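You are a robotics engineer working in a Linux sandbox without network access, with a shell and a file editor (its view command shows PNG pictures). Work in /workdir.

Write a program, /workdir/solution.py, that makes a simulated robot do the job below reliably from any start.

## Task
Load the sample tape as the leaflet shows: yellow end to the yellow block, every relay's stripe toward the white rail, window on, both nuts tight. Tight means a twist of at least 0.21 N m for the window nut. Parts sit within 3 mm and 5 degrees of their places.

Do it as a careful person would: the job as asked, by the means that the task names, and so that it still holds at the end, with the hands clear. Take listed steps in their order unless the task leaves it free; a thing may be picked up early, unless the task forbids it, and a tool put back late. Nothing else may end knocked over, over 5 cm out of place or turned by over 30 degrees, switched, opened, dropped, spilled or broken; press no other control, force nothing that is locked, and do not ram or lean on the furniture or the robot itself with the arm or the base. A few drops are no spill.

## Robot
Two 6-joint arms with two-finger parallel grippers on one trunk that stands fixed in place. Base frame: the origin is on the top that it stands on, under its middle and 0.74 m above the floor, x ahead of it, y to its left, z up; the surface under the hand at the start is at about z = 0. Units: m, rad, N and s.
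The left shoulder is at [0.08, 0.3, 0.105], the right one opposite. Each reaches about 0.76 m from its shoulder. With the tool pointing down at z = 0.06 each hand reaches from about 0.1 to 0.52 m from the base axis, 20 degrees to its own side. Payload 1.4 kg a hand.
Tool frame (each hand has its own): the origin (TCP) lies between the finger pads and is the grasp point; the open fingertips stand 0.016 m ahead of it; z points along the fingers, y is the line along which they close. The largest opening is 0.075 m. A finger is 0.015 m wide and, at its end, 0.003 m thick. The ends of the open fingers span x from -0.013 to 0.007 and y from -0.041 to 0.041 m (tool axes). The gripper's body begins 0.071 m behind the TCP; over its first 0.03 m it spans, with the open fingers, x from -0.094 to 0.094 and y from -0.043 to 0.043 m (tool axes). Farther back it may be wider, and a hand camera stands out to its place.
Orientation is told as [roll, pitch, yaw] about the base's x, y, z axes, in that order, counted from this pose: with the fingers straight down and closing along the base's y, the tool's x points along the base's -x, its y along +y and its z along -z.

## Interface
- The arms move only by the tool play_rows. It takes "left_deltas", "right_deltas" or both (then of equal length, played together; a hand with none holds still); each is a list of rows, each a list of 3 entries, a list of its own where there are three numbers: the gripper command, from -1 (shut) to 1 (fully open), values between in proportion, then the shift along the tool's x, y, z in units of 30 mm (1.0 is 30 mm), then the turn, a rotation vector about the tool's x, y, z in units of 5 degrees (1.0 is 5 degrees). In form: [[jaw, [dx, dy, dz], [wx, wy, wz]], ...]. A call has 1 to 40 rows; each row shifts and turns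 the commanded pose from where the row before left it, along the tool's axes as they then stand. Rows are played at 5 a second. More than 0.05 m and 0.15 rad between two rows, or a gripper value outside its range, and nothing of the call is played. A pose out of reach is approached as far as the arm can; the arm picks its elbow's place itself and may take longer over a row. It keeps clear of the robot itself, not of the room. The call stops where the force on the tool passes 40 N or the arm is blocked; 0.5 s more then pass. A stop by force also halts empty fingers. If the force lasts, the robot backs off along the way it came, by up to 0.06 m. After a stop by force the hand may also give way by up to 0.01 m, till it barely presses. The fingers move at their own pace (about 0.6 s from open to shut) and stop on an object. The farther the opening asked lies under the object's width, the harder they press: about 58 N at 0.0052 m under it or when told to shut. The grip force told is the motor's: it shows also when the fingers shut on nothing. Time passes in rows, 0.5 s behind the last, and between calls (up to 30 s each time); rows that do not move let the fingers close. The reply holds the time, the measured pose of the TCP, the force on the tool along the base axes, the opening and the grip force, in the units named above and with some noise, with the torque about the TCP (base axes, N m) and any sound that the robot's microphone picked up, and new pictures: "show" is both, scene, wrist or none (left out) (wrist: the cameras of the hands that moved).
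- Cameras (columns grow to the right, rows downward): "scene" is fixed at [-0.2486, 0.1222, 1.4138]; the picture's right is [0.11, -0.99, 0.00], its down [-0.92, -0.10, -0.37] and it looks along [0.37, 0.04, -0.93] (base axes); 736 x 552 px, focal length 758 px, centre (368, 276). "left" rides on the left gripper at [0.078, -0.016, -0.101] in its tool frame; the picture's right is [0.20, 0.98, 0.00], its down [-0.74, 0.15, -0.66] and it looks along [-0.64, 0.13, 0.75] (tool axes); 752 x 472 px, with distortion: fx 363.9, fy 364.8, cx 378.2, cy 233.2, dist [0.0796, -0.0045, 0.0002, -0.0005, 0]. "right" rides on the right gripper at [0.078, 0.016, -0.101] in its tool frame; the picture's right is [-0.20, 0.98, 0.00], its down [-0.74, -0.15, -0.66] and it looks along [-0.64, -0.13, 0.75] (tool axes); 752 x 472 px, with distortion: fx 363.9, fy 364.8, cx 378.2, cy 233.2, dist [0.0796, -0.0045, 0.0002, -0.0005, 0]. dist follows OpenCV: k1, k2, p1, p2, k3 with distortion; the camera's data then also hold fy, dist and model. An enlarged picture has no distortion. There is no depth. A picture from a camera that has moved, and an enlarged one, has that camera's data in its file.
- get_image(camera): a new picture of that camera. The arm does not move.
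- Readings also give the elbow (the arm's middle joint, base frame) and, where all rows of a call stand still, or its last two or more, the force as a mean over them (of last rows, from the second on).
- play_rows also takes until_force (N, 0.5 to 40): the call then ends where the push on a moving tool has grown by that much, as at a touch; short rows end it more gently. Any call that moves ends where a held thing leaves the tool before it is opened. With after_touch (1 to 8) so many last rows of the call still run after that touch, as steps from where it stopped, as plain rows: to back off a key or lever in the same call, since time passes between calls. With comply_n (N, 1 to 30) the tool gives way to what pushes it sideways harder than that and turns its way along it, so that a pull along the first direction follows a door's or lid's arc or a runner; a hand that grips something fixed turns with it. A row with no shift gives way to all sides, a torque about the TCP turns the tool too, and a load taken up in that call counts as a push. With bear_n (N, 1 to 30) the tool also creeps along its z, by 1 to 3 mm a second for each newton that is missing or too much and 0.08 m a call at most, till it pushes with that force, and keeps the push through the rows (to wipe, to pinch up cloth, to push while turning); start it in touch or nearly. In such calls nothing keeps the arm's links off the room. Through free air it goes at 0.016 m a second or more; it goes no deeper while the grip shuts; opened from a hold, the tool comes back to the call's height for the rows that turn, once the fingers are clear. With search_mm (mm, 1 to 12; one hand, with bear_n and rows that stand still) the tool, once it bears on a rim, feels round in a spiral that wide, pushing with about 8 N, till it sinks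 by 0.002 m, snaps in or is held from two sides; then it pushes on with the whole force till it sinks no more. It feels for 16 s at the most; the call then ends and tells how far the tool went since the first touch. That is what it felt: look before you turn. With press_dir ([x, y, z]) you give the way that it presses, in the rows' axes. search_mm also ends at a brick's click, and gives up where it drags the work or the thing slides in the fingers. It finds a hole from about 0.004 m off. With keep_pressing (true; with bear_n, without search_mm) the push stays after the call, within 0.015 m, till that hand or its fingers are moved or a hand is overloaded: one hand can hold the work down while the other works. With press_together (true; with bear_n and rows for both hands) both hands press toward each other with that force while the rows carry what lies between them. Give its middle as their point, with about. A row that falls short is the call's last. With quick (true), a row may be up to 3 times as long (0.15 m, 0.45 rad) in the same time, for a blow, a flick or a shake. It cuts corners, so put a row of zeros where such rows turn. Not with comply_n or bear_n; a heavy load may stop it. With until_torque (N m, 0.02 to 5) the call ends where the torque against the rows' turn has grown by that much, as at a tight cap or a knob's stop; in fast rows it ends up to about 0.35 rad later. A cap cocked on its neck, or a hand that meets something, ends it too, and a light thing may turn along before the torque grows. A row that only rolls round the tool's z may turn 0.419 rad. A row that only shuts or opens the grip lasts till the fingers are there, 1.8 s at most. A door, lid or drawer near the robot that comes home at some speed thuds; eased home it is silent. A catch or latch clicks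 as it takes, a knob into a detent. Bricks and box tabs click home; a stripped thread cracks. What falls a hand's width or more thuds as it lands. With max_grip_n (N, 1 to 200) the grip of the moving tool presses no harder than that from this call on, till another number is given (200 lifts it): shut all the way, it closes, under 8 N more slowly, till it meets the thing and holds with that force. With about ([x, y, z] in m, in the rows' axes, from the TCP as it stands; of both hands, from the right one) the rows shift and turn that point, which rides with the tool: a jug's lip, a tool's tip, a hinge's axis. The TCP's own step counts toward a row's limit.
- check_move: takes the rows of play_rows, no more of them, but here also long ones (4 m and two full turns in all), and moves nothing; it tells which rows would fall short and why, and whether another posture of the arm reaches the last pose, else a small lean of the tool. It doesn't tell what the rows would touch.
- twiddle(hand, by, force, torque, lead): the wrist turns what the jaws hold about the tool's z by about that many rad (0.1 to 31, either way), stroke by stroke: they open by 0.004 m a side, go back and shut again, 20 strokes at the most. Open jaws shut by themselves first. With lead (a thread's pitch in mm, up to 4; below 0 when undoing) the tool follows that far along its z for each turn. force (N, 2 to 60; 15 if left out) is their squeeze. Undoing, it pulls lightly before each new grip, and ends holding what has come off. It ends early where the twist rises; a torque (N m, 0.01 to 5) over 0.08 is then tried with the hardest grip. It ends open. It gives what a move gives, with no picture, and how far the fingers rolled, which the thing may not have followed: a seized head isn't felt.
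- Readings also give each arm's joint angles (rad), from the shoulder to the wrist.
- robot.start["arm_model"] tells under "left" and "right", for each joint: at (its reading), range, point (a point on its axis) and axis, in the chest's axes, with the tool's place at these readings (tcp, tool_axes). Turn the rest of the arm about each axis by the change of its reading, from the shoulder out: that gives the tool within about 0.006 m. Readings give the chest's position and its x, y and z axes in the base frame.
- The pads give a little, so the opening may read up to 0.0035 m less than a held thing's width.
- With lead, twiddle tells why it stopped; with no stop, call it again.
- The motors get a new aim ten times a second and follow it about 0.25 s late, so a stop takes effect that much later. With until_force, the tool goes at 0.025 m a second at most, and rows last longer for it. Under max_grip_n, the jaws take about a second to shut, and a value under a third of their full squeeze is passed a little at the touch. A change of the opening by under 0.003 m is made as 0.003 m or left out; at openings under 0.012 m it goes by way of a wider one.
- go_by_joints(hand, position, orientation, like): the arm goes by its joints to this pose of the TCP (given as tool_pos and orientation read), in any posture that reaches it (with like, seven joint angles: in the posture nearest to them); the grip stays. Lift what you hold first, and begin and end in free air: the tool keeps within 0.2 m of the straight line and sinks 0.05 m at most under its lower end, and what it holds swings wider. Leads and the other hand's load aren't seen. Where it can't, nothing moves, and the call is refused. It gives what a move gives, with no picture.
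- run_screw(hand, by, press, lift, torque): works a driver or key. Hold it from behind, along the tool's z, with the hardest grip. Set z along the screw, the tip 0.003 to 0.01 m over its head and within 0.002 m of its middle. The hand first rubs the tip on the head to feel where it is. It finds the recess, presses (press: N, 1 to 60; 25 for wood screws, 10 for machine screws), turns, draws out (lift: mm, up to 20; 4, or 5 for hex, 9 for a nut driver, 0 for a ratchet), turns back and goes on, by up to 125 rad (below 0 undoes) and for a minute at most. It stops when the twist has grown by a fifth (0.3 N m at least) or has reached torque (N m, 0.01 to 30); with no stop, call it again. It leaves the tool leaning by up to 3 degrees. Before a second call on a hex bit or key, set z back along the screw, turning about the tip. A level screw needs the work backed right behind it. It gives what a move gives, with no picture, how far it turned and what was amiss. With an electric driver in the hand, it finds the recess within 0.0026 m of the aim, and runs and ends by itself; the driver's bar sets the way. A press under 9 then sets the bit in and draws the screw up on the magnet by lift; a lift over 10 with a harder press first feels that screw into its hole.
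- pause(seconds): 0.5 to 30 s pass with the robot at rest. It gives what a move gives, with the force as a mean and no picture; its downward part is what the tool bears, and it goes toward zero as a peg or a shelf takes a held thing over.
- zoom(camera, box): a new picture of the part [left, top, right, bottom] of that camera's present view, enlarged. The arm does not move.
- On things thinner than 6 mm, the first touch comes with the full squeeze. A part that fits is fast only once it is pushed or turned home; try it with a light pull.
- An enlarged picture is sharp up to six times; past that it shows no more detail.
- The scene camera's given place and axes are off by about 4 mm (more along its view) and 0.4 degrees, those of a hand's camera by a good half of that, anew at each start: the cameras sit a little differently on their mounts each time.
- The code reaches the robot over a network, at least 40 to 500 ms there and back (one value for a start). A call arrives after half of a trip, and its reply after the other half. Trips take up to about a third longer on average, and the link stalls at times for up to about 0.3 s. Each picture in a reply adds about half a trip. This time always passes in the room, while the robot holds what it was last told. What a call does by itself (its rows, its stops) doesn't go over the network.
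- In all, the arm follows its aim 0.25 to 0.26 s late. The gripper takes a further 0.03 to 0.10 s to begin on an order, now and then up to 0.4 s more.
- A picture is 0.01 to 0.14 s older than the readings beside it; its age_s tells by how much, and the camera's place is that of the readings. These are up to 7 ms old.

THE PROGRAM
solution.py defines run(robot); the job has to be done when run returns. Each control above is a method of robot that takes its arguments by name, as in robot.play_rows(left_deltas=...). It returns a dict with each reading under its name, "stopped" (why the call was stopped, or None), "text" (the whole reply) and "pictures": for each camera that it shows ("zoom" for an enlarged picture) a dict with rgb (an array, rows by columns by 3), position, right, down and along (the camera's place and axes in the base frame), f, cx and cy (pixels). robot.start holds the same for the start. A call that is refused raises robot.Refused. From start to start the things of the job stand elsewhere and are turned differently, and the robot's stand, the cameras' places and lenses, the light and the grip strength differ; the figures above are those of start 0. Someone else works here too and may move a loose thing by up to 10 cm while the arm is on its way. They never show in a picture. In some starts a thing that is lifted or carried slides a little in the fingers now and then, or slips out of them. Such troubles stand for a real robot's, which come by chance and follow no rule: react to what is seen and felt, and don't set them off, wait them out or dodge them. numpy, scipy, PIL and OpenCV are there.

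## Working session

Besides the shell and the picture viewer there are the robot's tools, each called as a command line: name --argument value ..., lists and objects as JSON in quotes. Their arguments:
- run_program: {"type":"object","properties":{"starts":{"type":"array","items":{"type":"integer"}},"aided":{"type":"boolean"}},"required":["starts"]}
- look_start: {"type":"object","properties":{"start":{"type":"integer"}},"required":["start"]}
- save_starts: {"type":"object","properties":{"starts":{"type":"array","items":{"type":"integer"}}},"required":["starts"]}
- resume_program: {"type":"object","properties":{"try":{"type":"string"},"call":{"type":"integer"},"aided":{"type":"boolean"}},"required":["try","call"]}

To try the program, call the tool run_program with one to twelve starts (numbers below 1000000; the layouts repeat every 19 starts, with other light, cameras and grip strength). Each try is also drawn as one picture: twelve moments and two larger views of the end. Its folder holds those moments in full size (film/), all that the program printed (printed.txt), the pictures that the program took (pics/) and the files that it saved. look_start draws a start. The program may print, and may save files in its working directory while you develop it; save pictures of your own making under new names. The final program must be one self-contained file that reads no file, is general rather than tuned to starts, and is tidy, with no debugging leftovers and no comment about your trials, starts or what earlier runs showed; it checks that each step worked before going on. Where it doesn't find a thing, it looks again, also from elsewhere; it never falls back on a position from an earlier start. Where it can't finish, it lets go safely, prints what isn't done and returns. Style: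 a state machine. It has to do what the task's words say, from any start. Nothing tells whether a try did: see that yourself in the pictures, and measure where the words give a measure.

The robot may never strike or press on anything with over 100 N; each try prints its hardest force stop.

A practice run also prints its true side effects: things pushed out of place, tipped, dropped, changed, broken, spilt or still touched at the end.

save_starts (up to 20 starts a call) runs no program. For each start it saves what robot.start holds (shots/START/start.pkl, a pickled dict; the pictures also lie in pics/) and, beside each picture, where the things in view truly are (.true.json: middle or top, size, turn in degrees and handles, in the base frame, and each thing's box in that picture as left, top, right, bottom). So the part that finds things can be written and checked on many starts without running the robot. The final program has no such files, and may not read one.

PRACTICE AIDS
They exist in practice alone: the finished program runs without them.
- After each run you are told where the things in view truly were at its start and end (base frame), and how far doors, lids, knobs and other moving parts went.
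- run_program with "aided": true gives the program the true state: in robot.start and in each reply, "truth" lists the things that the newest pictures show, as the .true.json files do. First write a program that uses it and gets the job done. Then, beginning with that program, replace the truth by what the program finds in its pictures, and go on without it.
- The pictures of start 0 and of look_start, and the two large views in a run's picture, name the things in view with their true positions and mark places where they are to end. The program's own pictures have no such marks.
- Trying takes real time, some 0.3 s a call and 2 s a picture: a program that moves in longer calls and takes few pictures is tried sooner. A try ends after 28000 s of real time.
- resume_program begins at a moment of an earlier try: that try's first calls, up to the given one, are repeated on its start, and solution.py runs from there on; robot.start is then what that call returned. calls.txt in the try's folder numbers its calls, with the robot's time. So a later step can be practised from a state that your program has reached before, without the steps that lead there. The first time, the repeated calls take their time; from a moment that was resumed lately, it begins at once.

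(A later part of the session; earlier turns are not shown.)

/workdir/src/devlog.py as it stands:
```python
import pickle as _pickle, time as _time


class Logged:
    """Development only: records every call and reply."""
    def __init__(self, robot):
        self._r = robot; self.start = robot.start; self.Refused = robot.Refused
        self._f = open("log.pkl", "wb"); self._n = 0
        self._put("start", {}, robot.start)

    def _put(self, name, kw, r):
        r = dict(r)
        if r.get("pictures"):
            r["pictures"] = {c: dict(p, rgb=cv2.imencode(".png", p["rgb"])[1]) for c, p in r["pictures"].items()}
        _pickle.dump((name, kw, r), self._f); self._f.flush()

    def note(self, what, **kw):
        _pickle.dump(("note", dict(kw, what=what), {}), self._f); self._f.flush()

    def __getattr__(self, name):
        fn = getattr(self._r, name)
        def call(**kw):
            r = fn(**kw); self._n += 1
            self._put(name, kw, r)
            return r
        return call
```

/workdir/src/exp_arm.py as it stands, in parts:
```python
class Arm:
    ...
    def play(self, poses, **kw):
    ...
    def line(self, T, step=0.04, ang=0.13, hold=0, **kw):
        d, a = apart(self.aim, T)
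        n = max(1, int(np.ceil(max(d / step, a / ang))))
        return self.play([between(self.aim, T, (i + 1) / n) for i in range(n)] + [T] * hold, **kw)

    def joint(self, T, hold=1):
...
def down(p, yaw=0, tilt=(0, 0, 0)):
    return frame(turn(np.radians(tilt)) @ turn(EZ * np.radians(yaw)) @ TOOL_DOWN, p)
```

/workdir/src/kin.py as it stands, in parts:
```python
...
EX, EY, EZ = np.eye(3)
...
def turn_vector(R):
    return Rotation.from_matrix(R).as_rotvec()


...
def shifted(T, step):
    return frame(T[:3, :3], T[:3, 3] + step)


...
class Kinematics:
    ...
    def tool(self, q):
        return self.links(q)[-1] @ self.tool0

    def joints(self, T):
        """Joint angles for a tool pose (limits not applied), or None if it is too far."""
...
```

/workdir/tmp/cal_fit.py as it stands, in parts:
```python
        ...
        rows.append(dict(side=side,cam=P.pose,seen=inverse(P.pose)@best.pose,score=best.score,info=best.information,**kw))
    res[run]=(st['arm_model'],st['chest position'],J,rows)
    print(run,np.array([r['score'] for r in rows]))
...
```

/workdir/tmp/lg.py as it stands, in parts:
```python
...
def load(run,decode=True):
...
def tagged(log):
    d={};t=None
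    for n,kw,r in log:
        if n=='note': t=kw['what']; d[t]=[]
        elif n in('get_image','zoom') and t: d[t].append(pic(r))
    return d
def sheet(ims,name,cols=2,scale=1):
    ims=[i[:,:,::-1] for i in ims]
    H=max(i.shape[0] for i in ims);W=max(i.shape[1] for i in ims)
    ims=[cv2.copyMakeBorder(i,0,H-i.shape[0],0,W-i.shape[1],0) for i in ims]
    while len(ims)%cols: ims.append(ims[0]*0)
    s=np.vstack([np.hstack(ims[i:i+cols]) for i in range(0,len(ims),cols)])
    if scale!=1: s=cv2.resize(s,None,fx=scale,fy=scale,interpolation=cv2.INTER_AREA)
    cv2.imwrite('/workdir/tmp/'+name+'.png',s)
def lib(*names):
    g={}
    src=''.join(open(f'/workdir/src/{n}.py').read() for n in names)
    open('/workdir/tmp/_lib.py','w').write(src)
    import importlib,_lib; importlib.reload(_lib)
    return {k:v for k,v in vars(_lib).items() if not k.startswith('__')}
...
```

```bash
cd /workdir/tmp && cat > a8.py <<'E'
from lg import *
globals().update(lib('kin','vis','parts'))
np.set_printoptions(precision=3,suppress=True,linewidth=180)
log=load(8)
for n,kw,r in log:
    if n=='note':
        w=kw['what']
        if w=='gj': print('gj',[l for l in kw['text'].split('\n')][:3], (kw['pose'][:3,3]-kw['aim'][:3,3])*1000)
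        if w=='press': print('press',round(kw['z'],4),kw['pose'][:3,3],kw['force'])
        if w in('touch','far'): print(w,kw['stopped'],kw['text'][:600],kw['pose'][:3,3])
        if w=='after': print(w,kw['aim'][:3,3],kw['pose'][:3,3])
        if w=='check': print(kw['p'],kw['yaw'],round(kw['margin'],2),kw['text'][:300])
d=tagged(log)
sheet([d[k][0]['rgb'] for k in ('y0','y1','x0','x1','x00','x01')],'a',cols=2)
E
python a8.py; cat cal_reg.py geo.py
```

```text
gj ['time: 0.8', 'left_tool_pos: [0.3959, 0.2953, 0.1131]', 'left_orientation: [-0.007, 0.021, 0.003]'] [ 0.  -0.2  0. ]
gj ['time: 1.6', 'left_tool_pos: [0.3959, 0.2953, 0.1131]', 'left_orientation: [-0.007, 0.021, 0.003]'] [0.  0.3 0. ]
press 0.027 [ 0.301 -0.422  0.033] [-0.3 -0.2  0.6]
press 0.024 [ 0.301 -0.422  0.029] [ 0.9 -0.6  0.4]
press 0.021 [ 0.301 -0.422  0.025] [-1.4  0.3  0.2]
press 0.018 [ 0.302 -0.422  0.022] [ 0.5 -0.3  0.4]
press 0.015 [ 0.301 -0.421  0.019] [ 0.1  0.2 -0.4]
press 0.012 [ 0.301 -0.422  0.015] [-1.   0.2  0.8]
press 0.009 [ 0.301 -0.421  0.014] [ 1.  -0.7  3.5]
press 0.006 [ 0.301 -0.422  0.014] [-0.2  0.7  5.2]
press 0.003 [ 0.301 -0.422  0.014] [-0.1  0.6  7.1]
press 0.0 [ 0.301 -0.422  0.014] [ 1.5  1.1 10.5]
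press -0.003 [ 0.301 -0.422  0.014] [ 1.4  0.8 13.6]
press -0.006 [ 0.301 -0.422  0.014] [ 1.5  0.3 14.8]
press -0.009 [ 0.301 -0.422  0.014] [ 1.   1.9 18.3]
press -0.012 [ 0.301 -0.421  0.014] [ 1.2  1.  18.6]
touch stopped in row 8 (right hand): the force on the tool changed by as much as was asked; the commanded pose now lies on the row's line, as far along as the tool got time: 137.7
left_tool_pos: [0.1927, 0.3464, 0.0647]
left_orientation: [0.033, 0.017, 1.394]
left_contact_force: [0.6, -0.4, 0.1]
left_wrist_torque: [0.03, 0.03, 0.02]
left_opening: 0.0745
left_grasp_force: 0.0
left_joint angles: [-0.559, -0.358, 0.0, 2.361, 1.175, 1.58, 0.834]
left_elbow: [-0.0011, 0.262, 0.352]
right_tool_pos: [0.3018, -0.4226, 0.0146]
right_orientation: [-0.01, -0.007, 0.0]
right_contact_force: [-0.7, 1.2, 0.3]
right_wrist_torque: [-0.04, 0.04, 0.01]
right_opening: 0.0
right_grasp_force: 38.1
right_joint angles: [-0.401, 0.23, 0.0, 2.019, 0.883, 1.578, -0.4]
right_elbow: [0. [ 0.302 -0.423  0.015]
after [ 0.302 -0.423  0.055] [ 0.298 -0.421  0.048]
far None time: 140.4
left_tool_pos: [0.1927, 0.3463, 0.0647]
left_orientation: [0.033, 0.017, 1.394]
left_contact_force: [-0.4, -0.4, -0.4]
left_wrist_torque: [0.0, 0.01, 0.03]
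left_opening: 0.0745
left_grasp_force: 0.0
left_joint angles: [-0.559, -0.358, 0.0, 2.361, 1.175, 1.58, 0.834]
left_elbow: [-0.0011, 0.262, 0.352]
right_tool_pos: [0.4838, -0.4231, 0.0718]
right_orientation: [-0.006, -0.009, 0.004]
right_contact_force: [2.7, -0.9, 1.2]
right_wrist_torque: [-0.03, 0.04, 0.0]
right_opening: 0.0
right_grasp_force: 38.1
right_joint angles: [-0.257, 0.949, 0.0, 0.646, 1.536, 1.573, -0.26]
right_elbow [ 0.484 -0.423  0.072]
after [ 0.384 -0.423  0.072] [ 0.387 -0.421  0.069]
gj ['time: 143.1', 'left_tool_pos: [0.1926, 0.3463, 0.0647]', 'left_orientation: [0.033, 0.017, 1.394]'] [ 3.8  3.1 -0.2]
(0.1, -0.1, 0.02) 0 0.64 every row is in reach
(0.1, -0.1, 0.02) 60 0.65 every row is in reach
(0.1, -0.1, 0.02) 120 0.65 every row is in reach
(0.1, -0.1, 0.02) 180 0.51 every row is in reach
(0.075, -0.075, 0.02) 0 0.65 every row is in reach
(0.075, -0.075, 0.02) 60 0.65 every row is in reach
(0.075, -0.075, 0.02) 120 0.65 right hand would fall short: row 1 (row 1: the arm would meet the robot's body; short by 0.025 m and 0.14 rad; no clear posture reaches the last pose from here; it does with the tool turned by [-0.262, 0.454, 0.0] rad about the base axes)
(0.075, -0.075, 0.02) 180 0.62 every row is in reach
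(0.06, -0.05, 0.02) 0 0.65 every row is in reach
(0.06, -0.05, 0.02) 60 0.64 every row is in reach
(0.06, -0.05, 0.02) 120 0.64 right hand would fall short: row 1 (row 1: the arm would meet the robot's body; short by 0.042 m and 0.209 rad; no clear posture reaches the last pose from here; it does with the tool turned by [0.14, 0.506, 0.0] rad about the base axes)
(0.06, -0.05, 0.02) 180 0.65 right hand would fall short: row 1 (row 1: the arm would meet the robot's body; short by 0.055 m and 0.524 rad; no clear posture reaches the last pose from here; it does with the tool turned by [0.524, 0.0, 0.0] rad about the base axes)
from geo import *
from scipy.optimize import least_squares
res=pickle.load(open('cal.pkl','rb'))
def grav(k,q):
    Ls=k.links(q); p=k.points
    coms=[(1,carry(Ls[1],(p[1]+p[2])/2),1.0),(2,carry(Ls[2],(p[2]+p[3])/2),0.9),(3,carry(Ls[3],k.wrist0*.5+p[3]*.5),0.4),(4,carry(Ls[4],k.wrist0),0.35),(5,carry(Ls[5],k.wrist0+[0,0,-0.07]),0.7)]
    t=np.zeros(6)
    for j in range(6):
        a=Ls[j][:3,:3]@k.axes[j]; o=carry(Ls[j],p[j])
        t[j]=sum(a@np.cross(c-o,-9.81*m*EZ) for i,c,m in coms if i>=j)
    return t
for run,(am,ch,J,rows) in res.items():
    k=Kinematics(am['left'],np.array(ch)); rows=[r for r in rows if r['side']=='left' and r['score']>0.58]
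    cams=[inverse(r['pose'])@r['cam'] for r in rows]
    cam=frame(Rotation.from_matrix([c[:3,:3] for c in cams]).mean().as_matrix(),np.mean([c[:3,3] for c in cams],0))
    for r in rows:
        r['qq']=k.joints(r['cam']@inverse(cam)); r['g']=grav(k,r['qq']); r['qa']=k.joints(r['aim'])
    if run=='007_start15': print(cam.round(5).tolist()); print('q diff',np.abs([r['qq']-r['q'] for r in rows]).max(0)*57)
    def resid(x,terms):
        out=[]
        for r in rows:
            dq=x[:6].copy()
            if 'g' in terms: dq+=x[18:24]*r['g']
            if 'b' in terms: dq+=x[24:30]*np.tanh(r['g']/0.1)
            if 'f' in terms: dq+=x[30:36]*(r['qa']-r['qq'])
            if 's' in terms: dq+=x[36:42]*(r['qq']-k.q0)
            T=untwist(x[12:18])@k.tool(r['qq']+dq)@cam@untwist(x[6:12])@r['seen']
            e=twist(inverse(J)@T); out.append(e*[1e3,1e3,1e3,57.3*2,57.3*2,57.3*2])
        return np.r_[np.ravel(out),x[:6]*3,x[6:9]*100,x[9:12]*60,x[12:15]*[100,100,100],x[15:18]*[1000,1000,30],x[18:30]*3,x[30:36]*.2,x[36:]*3]
    print(run,len(rows))
    for terms in ('','g','gb','gf','gs','gbfs'):
        s=least_squares(resid,np.zeros(42),args=(terms,)); x=s.x; e=s.fun[:6*len(rows)].reshape(-1,6)
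        print(' ',terms.ljust(5),'rms',e.std(0)*[1,1,1,.5,.5,.5],'off',np.degrees(x[:6]),'mount',x[6:9]*1e3,np.degrees(x[9:12]),'base',x[12:15]*1e3)
        if terms in('g','gbfs'): print('      g',np.degrees(x[18:24]),'b',np.degrees(x[24:30]),'f',x[30:36],'s',x[36:]*100)
from lg import *
globals().update(lib('kin','vis'))
np.set_printoptions(precision=2,suppress=True,linewidth=170)
def bundle(build,P0,pics,poses,fixed,iters=(8,6,4,3,3,2,2),groups=None):
    import _lib
    p=dict(P0); keys=[k for k in p if k not in fixed]
    for reach in iters:
        counts=[]
        def rec(x): c=round(x); counts.append(c); return c
        _lib.round=rec; S=build(p)
        def rebuild(q):
            it=iter(counts); _lib.round=lambda x: next(it); s=build(q); return s
        dS={k:rebuild(dict(p,**{k:p[k]+0.01})) for k in keys}; del _lib.round
        n=len(keys); gi=groups or list(range(len(pics))); N=n+6*(max(gi)+1); A=[];bb=[];W=[]
        for i,P,T in zip(gi,pics,poses):
            e=Edges(P,S,T)
            if len(e.index)<3: continue
            off,tr=e.match(reach); J=e.slopes()
            M=np.zeros((len(off),N)); M[:,n+6*i:n+6*i+6]=J
            for j,k in enumerate(keys):
                M[:,j]=(J[:,:3]*(dS[k].points[e.index]-e.points)/0.01).sum(1)
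            A.append(M);bb.append(off);W.append(tr*e.weight)
        A=np.vstack(A);bb=np.concatenate(bb);W=np.concatenate(W); x=np.zeros(N)
        for _ in range(5):
            w=W/(1+((bb-A@x)/(0.35*reach))**2)**2
            H=A.T@(A*w[:,None])+np.diag([0.5]*n+[10]*(N-n)); x=np.linalg.solve(H,A.T@(w*bb))
        for j,k in enumerate(keys): p[k]+=x[j]
        poses=[T@untwist(x[n+6*i:n+6*i+6]) for i,T in zip(gi,poses)]
    print({k:round(float(v),2) for k,v in p.items()}, 'rms',round(np.sqrt((w*(bb-A@x)**2).sum()/w.sum()),3))
    return p,poses
def hide_fingers(P,side='left'):
    polys=[np.array([(30,350),(205,200),(250,150),(278,152),(274,200),(235,400),(235,472),(30,472)]),np.array([(445,472),(452,220),(470,188),(486,192),(515,245),(660,420),(660,472)]),np.array([(100,472),(150,400),(380,370),(700,400),(700,472)])]
    for q in polys:
        q=(q-[378.2,233.2])/364*[1 if side=='left' else -1,1]*P.f+P.centre
        cv2.fillPoly(P.hidden,[q.astype(np.int32)],1)
def start_fit(P,S,T0,yaws=(-4,-2,0,2,4),reach=70):
    best=None
    for yaw in yaws:
        T=T0@frame(turn(EZ*np.radians(yaw)))
        sc,sh=slide(P,S,T,reach)
        f=Fit([P],S,swung(P,T,sh),reaches=(14,10,8,6,5,4,3,2))
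        if best is None or f.score>best.score: best=f
    return best
```

View /workdir/tmp/a.png

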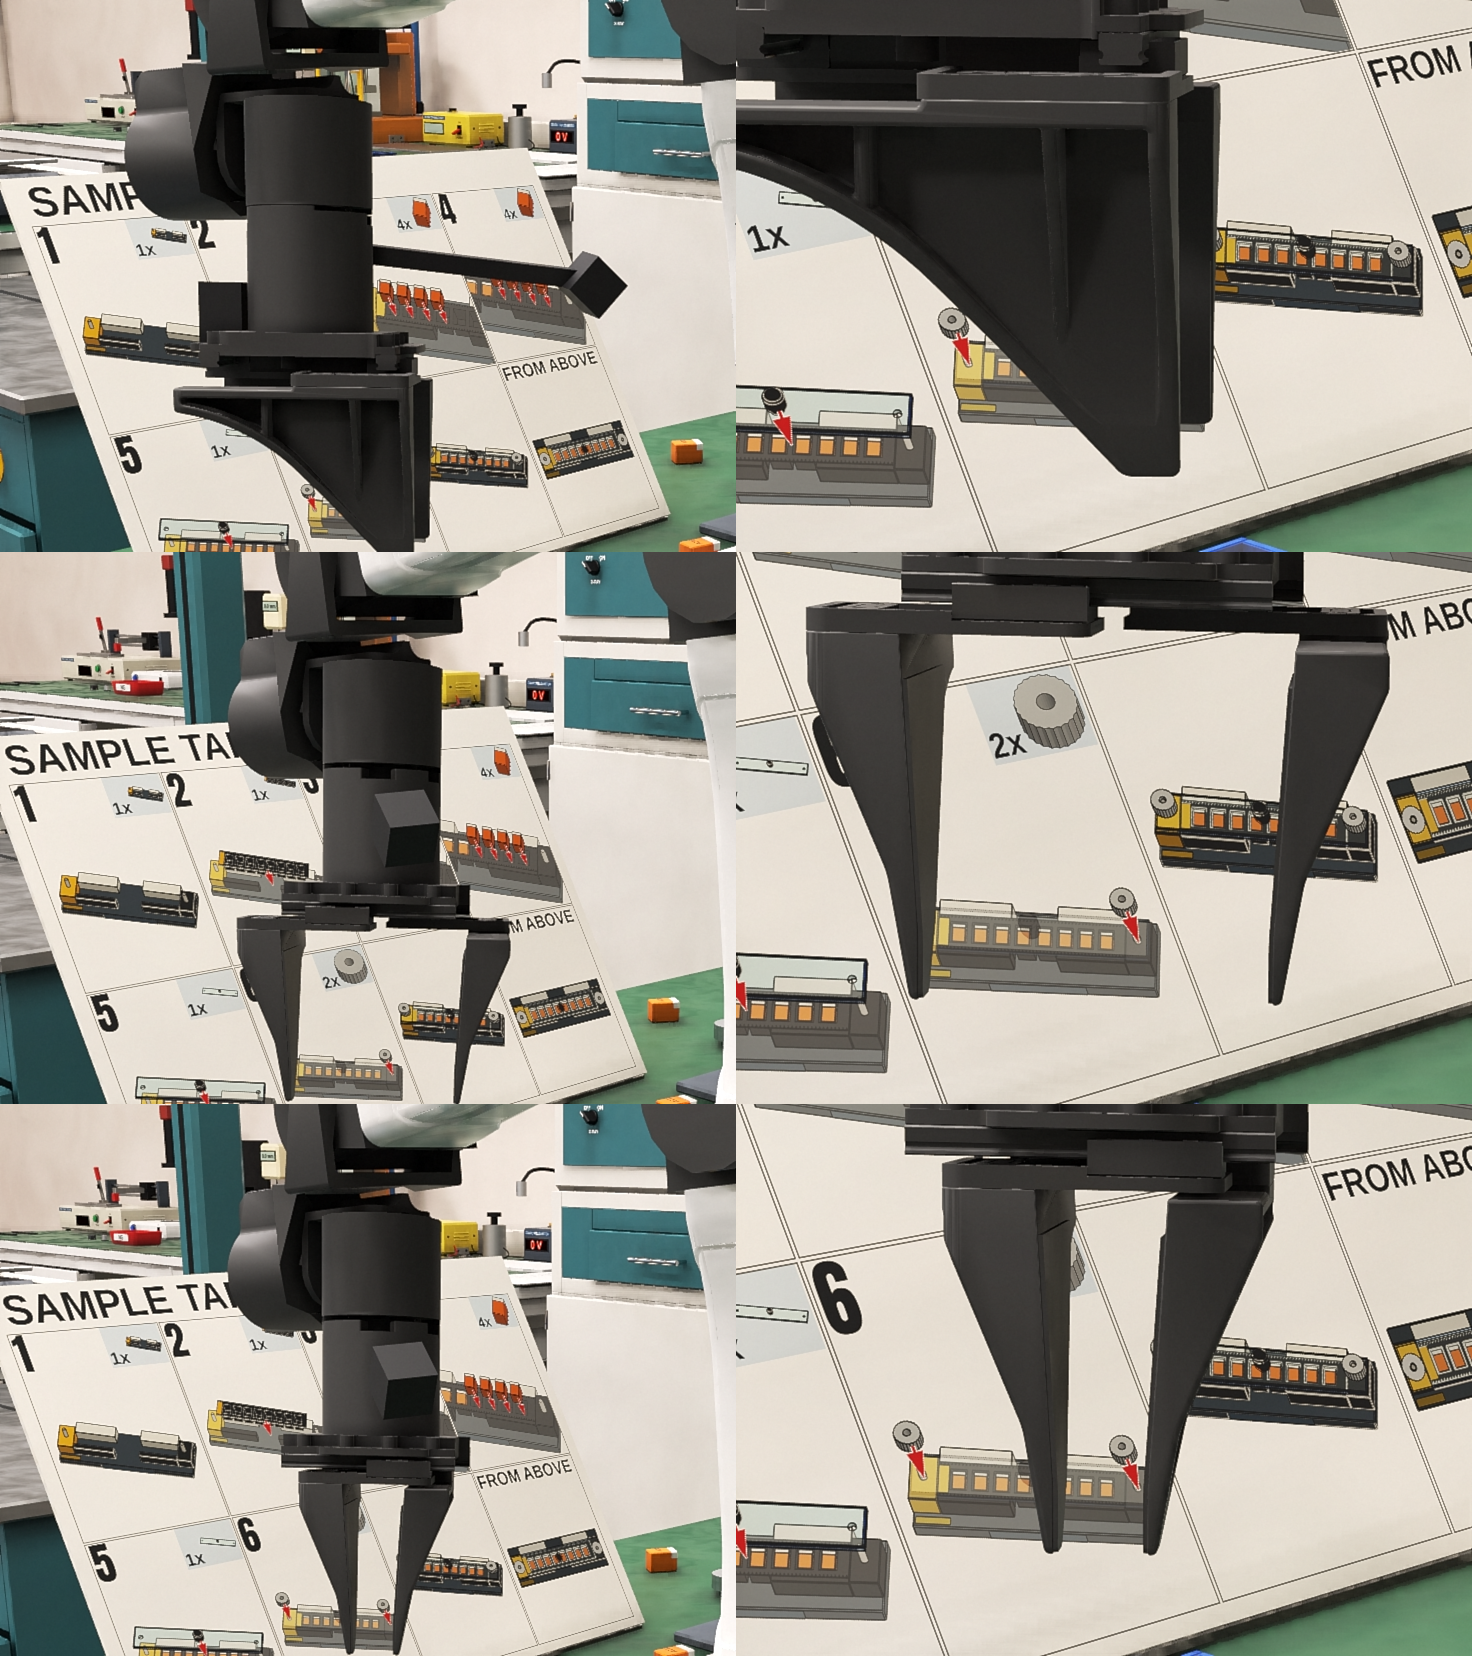

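```bash
cd /workdir/tmp && cat > a8b.py <<'E'
from lg import *
globals().update(lib('kin','vis','parts'))
np.set_printoptions(precision=2,suppress=True,linewidth=180)
log=load(8)
db=[kw for n,kw,r in log if n=='note' and kw['what']=='db']
print(len(db))
import matplotlib; matplotlib.use('Agg'); import matplotlib.pyplot as plt
fig,ax=plt.subplots(3,6,figsize=(20,11))
for k in range(3):
    D=db[42*k:42*k+42]
    qc=np.degrees([d['qc'] for d in D]); q=np.degrees([d['q'] for d in D]); qi=np.degrees([d['qi'] for d in D])
    for j in range(6):
        ax[k,j].plot(qc[:,j]-qc[0,j],'k-',lw=.5); ax[k,j].plot(q[:,j]-qc[0,j],'r.-'); ax[k,j].plot(qi[:,j]-qc[0,j],'b+'); ax[k,j].plot(qc[:,j]-q[:,j],'g.'); ax[k,j].grid()
plt.tight_layout(); plt.savefig('a.png',dpi=85)
s=log[0][2]
print(s['arm_model']['left'])
print([k for k in s.keys()])
print(log[5][2]['text'])
E
python a8b.py
```

```text
126Traceback (most recent call last):
  File "/workdir/tmp/a8b.py", line 7, in <module>
    import matplotlib; matplotlib.use('Agg'); import matplotlib.pyplot as plt
    ^^^^^^^^^^^^^^^^^
ModuleNotFoundError: No module named 'matplotlib'
```

```bash
cd /workdir/tmp && cat > a8b.py <<'E'
from lg import *
globals().update(lib('kin','vis','parts'))
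np.set_printoptions(precision=2,suppress=True,linewidth=180)
log=load(8)
db=[kw for n,kw,r in log if n=='note' and kw['what']=='db']
ims=[]
for k in range(3):
    D=db[42*k:42*k+42]
    qc=np.degrees([d['qc'] for d in D]); q=np.degrees([d['q'] for d in D]); qi=np.degrees([d['qi'] for d in D])
    for j in range(6):
        im=np.full((300,260,3),255,np.uint8)
        def pl(y,c,line=True):
            p=np.c_[np.arange(42)*6+4,170-y*70].astype(np.int32)
            if line: cv2.polylines(im,[p],False,c,1,cv2.LINE_AA)
            for a in p: cv2.circle(im,tuple(a),2,c,-1)
        for v in np.arange(-1.5,2.1,.5): cv2.line(im,(0,int(170-v*70)),(260,int(170-v*70)),(220,220,220) if v else (120,120,120))
        pl(qc[:,j]-qc[0,j],(0,0,0)); pl(q[:,j]-qc[0,j],(255,0,0)); pl(qc[:,j]-q[:,j],(0,160,0),False)
        ims.append(im)
    print(k,'q-qi',(q-qi).mean(0),(q-qi).std(0))
sheet(ims,'a',cols=6)
s=log[0][2]
print(s['arm_model']['left'])
print([k for k in s.keys()])
print([r for n,kw,r in log if n=='play_rows'][0]['text'])
E
python a8b.py
```

```text
0 q-qi [ 0.03 -0.04  0.04  0.02  0.    0.02] [0.04 0.05 0.05 0.05 0.05 0.05]
1 q-qi [-0.03 -0.07  0.03  0.05 -0.01 -0.02] [0.06 0.06 0.04 0.05 0.05 0.08]
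2 q-qi [-0.01 -0.07  0.1  -0.06 -0.01 -0.01] [0.04 0.06 0.09 0.06 0.04 0.05]
{'at': [0.0089, 0.44209, 0.0, 1.33378, 1.38684, 1.56451, 0.01274], 'range': [[-2.58309, 3.01942], [-1.53589, 2.05949], [0.0, 0.0], [0.03491, 3.05433], [-1.53589, 1.53589], [0.03491, 3.10669], [-2.05949, 2.05949]], 'point': [[0.06, 0.3, -0.0409], [0.08, 0.2998, 0.0], [0.08, 0.2998, 0.0], [0.193, 0.2988, 0.2387], [0.445, 0.2965, 0.2475], [0.4829, 0.2962, 0.1727], [0.4427, 0.2964, 0.1382]], 'axis': [[0.0, 0.0, -1.0], [0.0089, 1.0, 0.0], [0.0, 0.0, 0.0], [0.0089, 1.0, 0.0], [0.0089, 1.0, 0.0], [0.9997, -0.0089, -0.0213], [0.0213, 0.0061, 0.9998]], 'slides': [False, False, False, False, False, False, False], 'tcp': [0.3959, 0.2954, 0.0082], 'tool_axes': [[-0.9998, -0.0038, 0.0214], [-0.0039, 1.0, -0.006], [-0.0213, -0.0061, -0.9998]]}
['stopped', 'text', 'time', 'left_tool_pos', 'left_orientation', 'left_contact_force', 'left_wrist_torque', 'left_opening', 'left_grasp_force', 'left_joint angles', 'left_elbow', 'right_tool_pos', 'right_orientation', 'right_contact_force', 'right_wrist_torque', 'right_opening', 'right_grasp_force', 'right_joint angles', 'right_elbow', 'chest position', 'chest axes', 'pictures', 'arm_model']
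time: 4.7
left_tool_pos: [0.3037, 0.3484, 0.1294]
left_orientation: [0.162, 0.006, 0.93]
left_contact_force: [1.4, -0.2, 0.3]
left_mean force: [1.42, 0.08, 1.01]
left_wrist_torque: [-0.03, 0.0, 0.01]
left_opening: 0.075
left_grasp_force: 0.0
left_joint angles: [-0.23, 0.136, 0.0, 1.674, 1.442, 1.691, 0.707]
left_elbow: [0.1142, 0.313, 0.3668]
right_tool_pos: [0.3961, -0.2943, 0.12]
right_orientation: [0.012, 0.035, -0.002]
right_contact_force: [0.0, -0.5, 0.0]
right_mean force: [0.04, 0.14, 0.0]
right_wrist_torque: [0.02, 0.01, 0.04]
right_opening: 0.075
right_grasp_force: 0.0
right_joint angles: [0.009, 0.459, 0.0, 1.286, 1.433, 1.559, 0.012]
right_elbow: [0.197, -0.2989, 0.342]
left joints allow a turn about the tool's z of: [2.967, -1.222]
chest position: [-0.0002, -0.0001, 0.105]
chest axes: [[1.0, 0.0, 0.0], [0.0, 1.0, 0.0], [0.0, 0.0, 1.0]]
```

View /workdir/tmp/a.png

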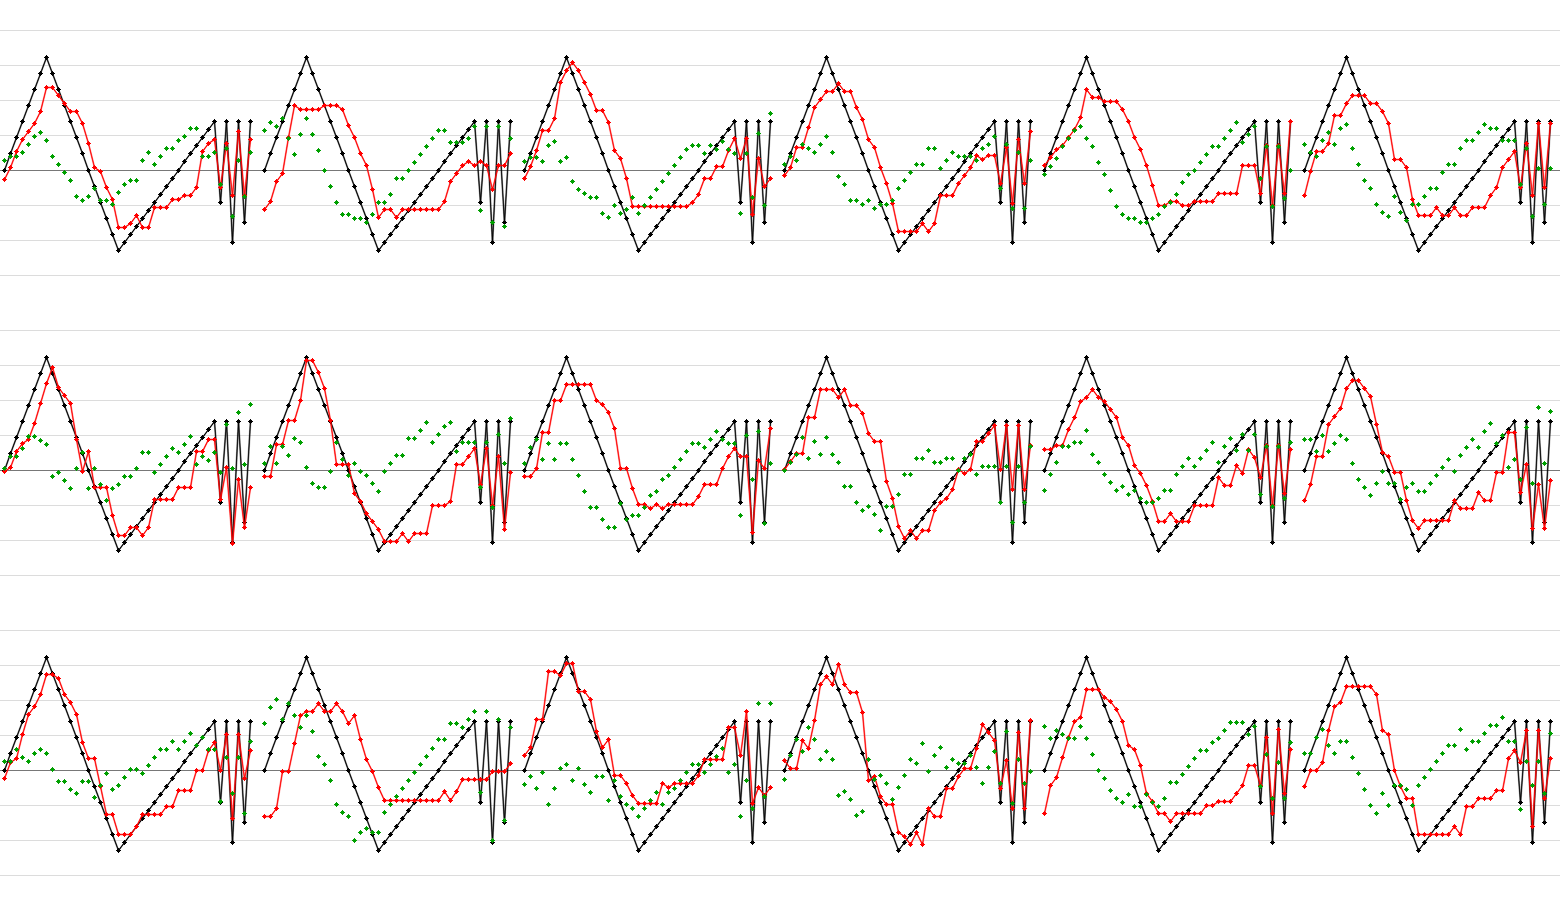

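```bash
cd /workdir
cat > src/exp5.py <<'E'

def run(robot):
    robot = Logged(robot)
    np.set_printoptions(precision=2, suppress=True, linewidth=160)
    L = Arm(robot, "left")
    rng = np.random.default_rng(0)
    def err(T): return (L.pose[:3, 3] - T[:3, 3]) * 1000
    def rec(tag, T, i): robot.note("s", tag=tag, i=i, e=err(T), rot=np.degrees(turn_vector(L.pose[:3, :3] @ T[:3, :3].T)), q=L.q, qc=L.kin.joints(L.aim), qt=L.kin.joints(T))
    L.joint(down((0.3, 0.15, 0.09), 0))
    for i in range(6):
        L.play([L.aim]); rec("still", L.aim, i)
    for trial in range(5):
        T0 = down((0.28 + rng.uniform(-.04, .04), rng.uniform(0.0, 0.25), 0.08), rng.choice([0, -90]))
        for mode in "ABCD":
            T = shifted(T0, rng.uniform(-.002, .002, 3))
            L.joint(shifted(T, 0.025 * EZ), hold=0); L.line(T, step=0.01)
            qt = L.kin.joints(T)
            for i in range(8):
                rec(mode, T, i)
                e = T[:3, 3] - L.pose[:3, 3]
                if mode == "A":
                    L.play([shifted(L.aim, e)])
                elif mode == "B":
                    qc = L.kin.joints(L.aim); eq = qt - L.kin.joints(L.pose); q = L.kin.joints(L.pose)
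                    lag = (qc - q) * np.sign(eq)
                    need = np.abs(eq) > np.radians(0.07)
                    new = np.where(need, q + np.sign(eq) * (np.maximum(lag, np.radians(0.25)) + 0.8 * np.abs(eq)), qc)
                    L.play([L.kin.tool(new)])
                elif mode == "C":
                    qc = L.kin.joints(shifted(L.aim, e * (0.7 if i else 0)))
                    L.play([L.kin.tool(qc + np.radians(a) * np.array([1, 1, -1, 1, 1, 1])) for a in (1.0, -0.9, 0.8, -0.7, 0.6, -0.5, 0.4, -0.3, 0.2, 0)])
                elif mode == "D":
                    A = shifted(L.aim, e)
                    L.play([shifted(A, h * EZ) for h in (0.012, 0.012, 0.008, 0.004, 0)])
            for k in range(1, 4):
                L.play([shifted(L.aim, -0.002 * EZ)]); rec(mode + "d", shifted(T, -0.002 * k * EZ), k)
E
cat src/kin.py src/vis.py src/devlog.py src/exp_arm.py src/exp5.py > solution.py
```

```text
(no output)
```

run_program --starts '[12]' --aided true

```text
start 12: the program ran to its end; ended at 333 s after 267 calls; force stops 0; side effects: none; picture: runs/009_start12/film.png
truly, at the start (base frame, m): tape jig middle [0.319, 0.144, 0.029], turned -91.0 degrees; carrier strip middle [0.239, 0.466, 0.019], turned -13.0 degrees; relay middle [0.199, 0.018, 0.009], turned 146.0 degrees; relay middle [0.238, -0.133, 0.017], turned -53.0 degrees; relay middle [0.412, -0.315, 0.017], turned -164.0 degrees; relay middle [0.285, -0.279, 0.017], turned -6.0 degrees; relay middle [0.421, 0.016, 0.009], turned 169.0 degrees; relay middle [0.355, -0.147, 0.017], turned -96.0 degrees; relay middle [0.355, -0.213, 0.017], turned -168.0 degrees; relay middle [0.623, -0.185, 0.009], turned 149.0 degrees; jig window middle [0.434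, 0.331, 0.021], turned -85.0 degrees; window nut middle [0.532, -0.169, 0.009], turned -69.0 degrees; window nut middle [0.178, -0.149, 0.009], turned -4.0 degrees; relay kit board middle [0.345, -0.18, 0.004], turned -90.0 degrees; window kit board middle [0.346, 0.448, 0.004], turned -90.0 degrees; leaflet middle [0.598, 0.165, 0.133], turned -87.0 degrees
truly, at the end (base frame, m): tape jig middle [0.319, 0.144, 0.029], turned -91.0 degrees; carrier strip middle [0.239, 0.466, 0.019], turned -13.0 degrees; relay middle [0.199, 0.018, 0.009], turned 146.0 degrees; relay middle [0.238, -0.133, 0.017], turned -53.0 degrees; relay middle [0.412, -0.315, 0.017], turned -164.0 degrees; relay middle [0.285, -0.279, 0.017], turned -6.0 degrees; relay middle [0.421, 0.016, 0.009], turned 169.0 degrees; relay middle [0.355, -0.213, 0.017], turned -168.0 degrees; relay middle [0.623, -0.185, 0.009], turned 149.0 degrees; jig window middle [0.434, 0.331, 0.021], turned -85.0 degrees; window nut middle [0.532, -0.169, 0.009], turned -69.0 degrees; window nut middle [0.178, -0.149, 0.009], turned -4.0 degrees; relay kit board middle [0.345, -0.18, 0.004], turned -90.0 degrees; leaflet middle [0.598, 0.165, 0.133], turned -87.0 degrees
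```

```bash
cd /workdir/tmp && cat > a9.py <<'E'
from lg import *
np.set_printoptions(precision=1,suppress=True,linewidth=200)
log=load(9)
S=[kw for n,kw,r in log if n=='note' and kw['what']=='s']
print([s['e'].round(1).tolist() for s in S if s['tag']=='still'])
for m in 'ABCD':
    E=np.array([s['e'] for s in S if s['tag']==m]).reshape(-1,8,3)
    D=np.array([s['e'] for s in S if s['tag']==m+'d']).reshape(-1,3,3)
    R=np.array([s['rot'] for s in S if s['tag']==m]).reshape(-1,8,3)
    print(m)
    for e,d,r in zip(E,D,R): print(' xy',np.linalg.norm(e[:,:2],axis=1),'z',e[:,2],'desc xy',np.linalg.norm(d[:,:2]-e[-1,:2],axis=1),'z',d[:,2]-e[-1,2], 'rot',r[-1])
E
python a9.py
```

```text
[[0.7, -2.1, 1.6], [0.7, -2.1, 1.5], [0.6, -2.1, 1.5], [0.6, -2.1, 1.5], [0.6, -2.1, 1.5], [0.5, -2.1, 1.5]]
A
 xy [1.2 0.3 1.1 1.1 0.4 0.2 0.8 0.9] z [ 5.9 -1.1 -1.8 -1.8 -0.1 -0.1  0.7  0.7] desc xy [0.5 0.8 0.2] z [1.8 0.8 2.5] rot [-0.7  0.3 -0.2]
 xy [0.3 1.1 0.4 0.3 0.4 0.5 0.5 1.3] z [ 3.9 -0.4 -1.1 -1.1 -1.1 -1.  -0.7 -0.7] desc xy [0.6 0.7 2.1] z [2.1 4.1 5.5] rot [ 0.1 -0.  -0.1]
 xy [1.3 1.  0.1 0.3 0.2 0.3 1.1 0.6] z [ 4.   0.6 -1.  -1.  -1.  -1.  -0.8  0.4] desc xy [0.2 0.6 1.2] z [1.9 3.6 4.8] rot [-0.1 -0.   0.2]
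 xy [1.  0.2 0.8 0.9 1.  0.2 0.5 0.4] z [ 4.3  1.2 -0.6 -0.7 -2.  -1.6 -0.3 -0.1] desc xy [0.3 0.7 0.4] z [1.9 3.9 4.2] rot [ 0.1  0.2 -0.6]
 xy [2.9 0.9 0.2 0.8 0.8 0.8 0.8 1. ] z [ 7.8 -0.1 -1.  -0.6 -1.  -0.9 -0.9 -0.7] desc xy [1.1 1.2 0.9] z [1.8 3.7 4. ] rot [-0.1  0.1 -0.1]
B
 xy [1.2 0.2 0.4 1.5 0.3 0.4 0.8 0.3] z [ 5.9  1.6  0.4 -1.2  0.   0.   0.2  0.1] desc xy [0.4 0.8 0.6] z [1.9 1.  1.2] rot [ 0.1  0.2 -0.1]
 xy [1.9 0.7 0.4 1.7 1.5 0.6 0.2 1.1] z [ 3.6  1.4 -0.2 -0.9 -1.  -0.2  0.5  0.4] desc xy [1.5 1.1 0.5] z [1.5 1.2 1.8] rot [ 0.  -0.2  0.1]
 xy [0.6 0.4 1.9 1.5 1.2 0.1 1.  0.7] z [ 3.5 -0.7 -0.3 -0.4 -0.3  0.2 -0.5 -0.5] desc xy [1.1 1.  1. ] z [1.  1.  1.3] rot [0.1 0.1 0.2]
 xy [0.7 1.1 1.1 2.8 1.4 0.2 0.1 0.6] z [ 4.1  1.4 -1.  -0.7  0.3  1.   0.8  0.6] desc xy [1.1 1.9 1.7] z [1.1 0.6 0.2] rot [ 0.   0.  -0.4]
 xy [2.7 2.6 4.1 3.4 0.6 1.  1.5 0.8] z [ 1.8 -1.4 -1.2 -1.3  1.1  0.3  0.4  0.2] desc xy [0.2 1.2 1.8] z [0.8 1.7 2.9] rot [ 0.1 -0.  -0. ]
C
 xy [0.4 0.7 1.  0.9 0.4 0.2 0.9 0.4] z [ 2.5  2.2 -0.3 -1.5 -0.9 -0.5 -0.   0.4] desc xy [1.5 1.6 1.9] z [1.8 1.8 3.6] rot [ 0.   0.1 -0.2]
 xy [2.6 0.6 0.4 1.  1.  1.1 0.8 0.3] z [ 3.8 -0.5  0.5  0.5  0.3 -0.9  0.3  0.2] desc xy [0.3 1.8 2. ] z [2.  3.5 2.8] rot [ 0.2  0.2 -0.3]
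 xy [0.6 1.4 0.7 0.8 1.  0.8 0.2 0.7] z [ 3.5  0.1  1.1  0.1 -0.7 -0.6  0.  -0.1] desc xy [0.7 0.8 2.3] z [2.8 3.8 5.5] rot [ 0.2  0.3 -0.2]
 xy [1.8 1.2 1.4 0.7 0.5 0.7 1.7 0.4] z [ 6.7  1.7  0.8 -0.  -0.3  0.6  0.4 -1.1] desc xy [1.5 0.9 1.2] z [3.3 4.7 5.9] rot [ 0.1  0.1 -0.4]
 xy [2.9 2.2 2.4 0.4 0.6 1.8 1.1 0.9] z [ 3.9  1.5  1.1  1.2 -0.1 -0.7  0.6  0.1] desc xy [0.7 2.2 2.5] z [1.1 2.6 2.6] rot [ 0.3  0.1 -0.3]
D
 xy [1.6 1.7 0.3 0.7 0.7 0.6 0.8 1. ] z [ 2.7  2.4 -2.8  0.5 -0.7  0.7 -0.1  1.3] desc xy [1.6 1.7 1.6] z [-2.4 -2.4 -1.5] rot [-0.2 -0.2 -0.2]
 xy [0.9 1.  1.3 1.6 1.3 1.  0.5 1.2] z [ 5.4 -0.1 -0.5 -0.5 -0.9 -0.4 -0.7  1.7] desc xy [0.5 1.3 0.9] z [-1.3 -1.1 -0.5] rot [-0.1 -0.2 -0.2]
 xy [0.3 0.  0.4 1.  0.6 0.1 0.5 0.9] z [ 2.9  1.1  0.3  0.1 -0.1 -0.1  0.  -0.9] desc xy [1.2 1.3 1.7] z [2.3 2.1 3.1] rot [-0.1 -0.1 -0.5]
 xy [0.7 0.7 0.8 0.5 2.  2.1 1.2 0.6] z [ 5.   0.  -0.3  0.3  1.6 -3.6  1.1  0.5] desc xy [0.9 0.3 0.5] z [-0.7  0.3  0.7] rot [ 0.1 -0.1 -0.5]
 xy [3.3 0.7 0.2 0.1 0.5 0.8 0.2 0.3] z [ 2.7  3.4  0.3  0.4 -0.1  0.3 -0.2  0.2] desc xy [1.8 1.2 1.3] z [-1.9 -0.4  0.5] rot [-0.3 -0.2 -0.4]
```

```bash
cd /workdir
cd tmp && cat > a6.py <<'E'
from lg import *
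d=tagged(load(6))
print([ (k,len(v)) for k,v in d.items()])
ims=[]
for k in ('fingleft1','fingleft-0.4'):
    for p in d[k][:2]: ims.append((255*(p['rgb']/255.)**0.55).astype(np.uint8))
sheet(ims,'a',cols=2)
E
python a6.py
```

```text
[('sj-0.1', 1), ('sj0', 1), ('sj0.1', 1), ('sstrip', 1), ('swin', 1), ('sgrip', 1), ('sgrip2', 1), ('fingleft1', 2), ('fingright1', 2), ('fingleft0.3', 2), ('fingright0.3', 2), ('fingleft-0.4', 2), ('fingright-0.4', 2), ('fingleft-1', 2), ('fingright-1', 2), ('jig0', 2), ('jig1', 2), ('jig2', 2), ('jig3', 2), ('jig4', 2), ('jig5', 2), ('jig6', 2), ('jig7', 2), ('jig8', 2), ('jig9', 2), ('win0', 2), ('win1', 2), ('win2', 2), ('win3', 2), ('win4', 2), ('win5', 2), ('strip0', 2), ('strip1', 2), ('strip2', 2), ('strip3', 2), ('strip4', 2), ('strip5', 2), ('strip6', 2), ('strip7', 2), ('strip8', 2)]
```

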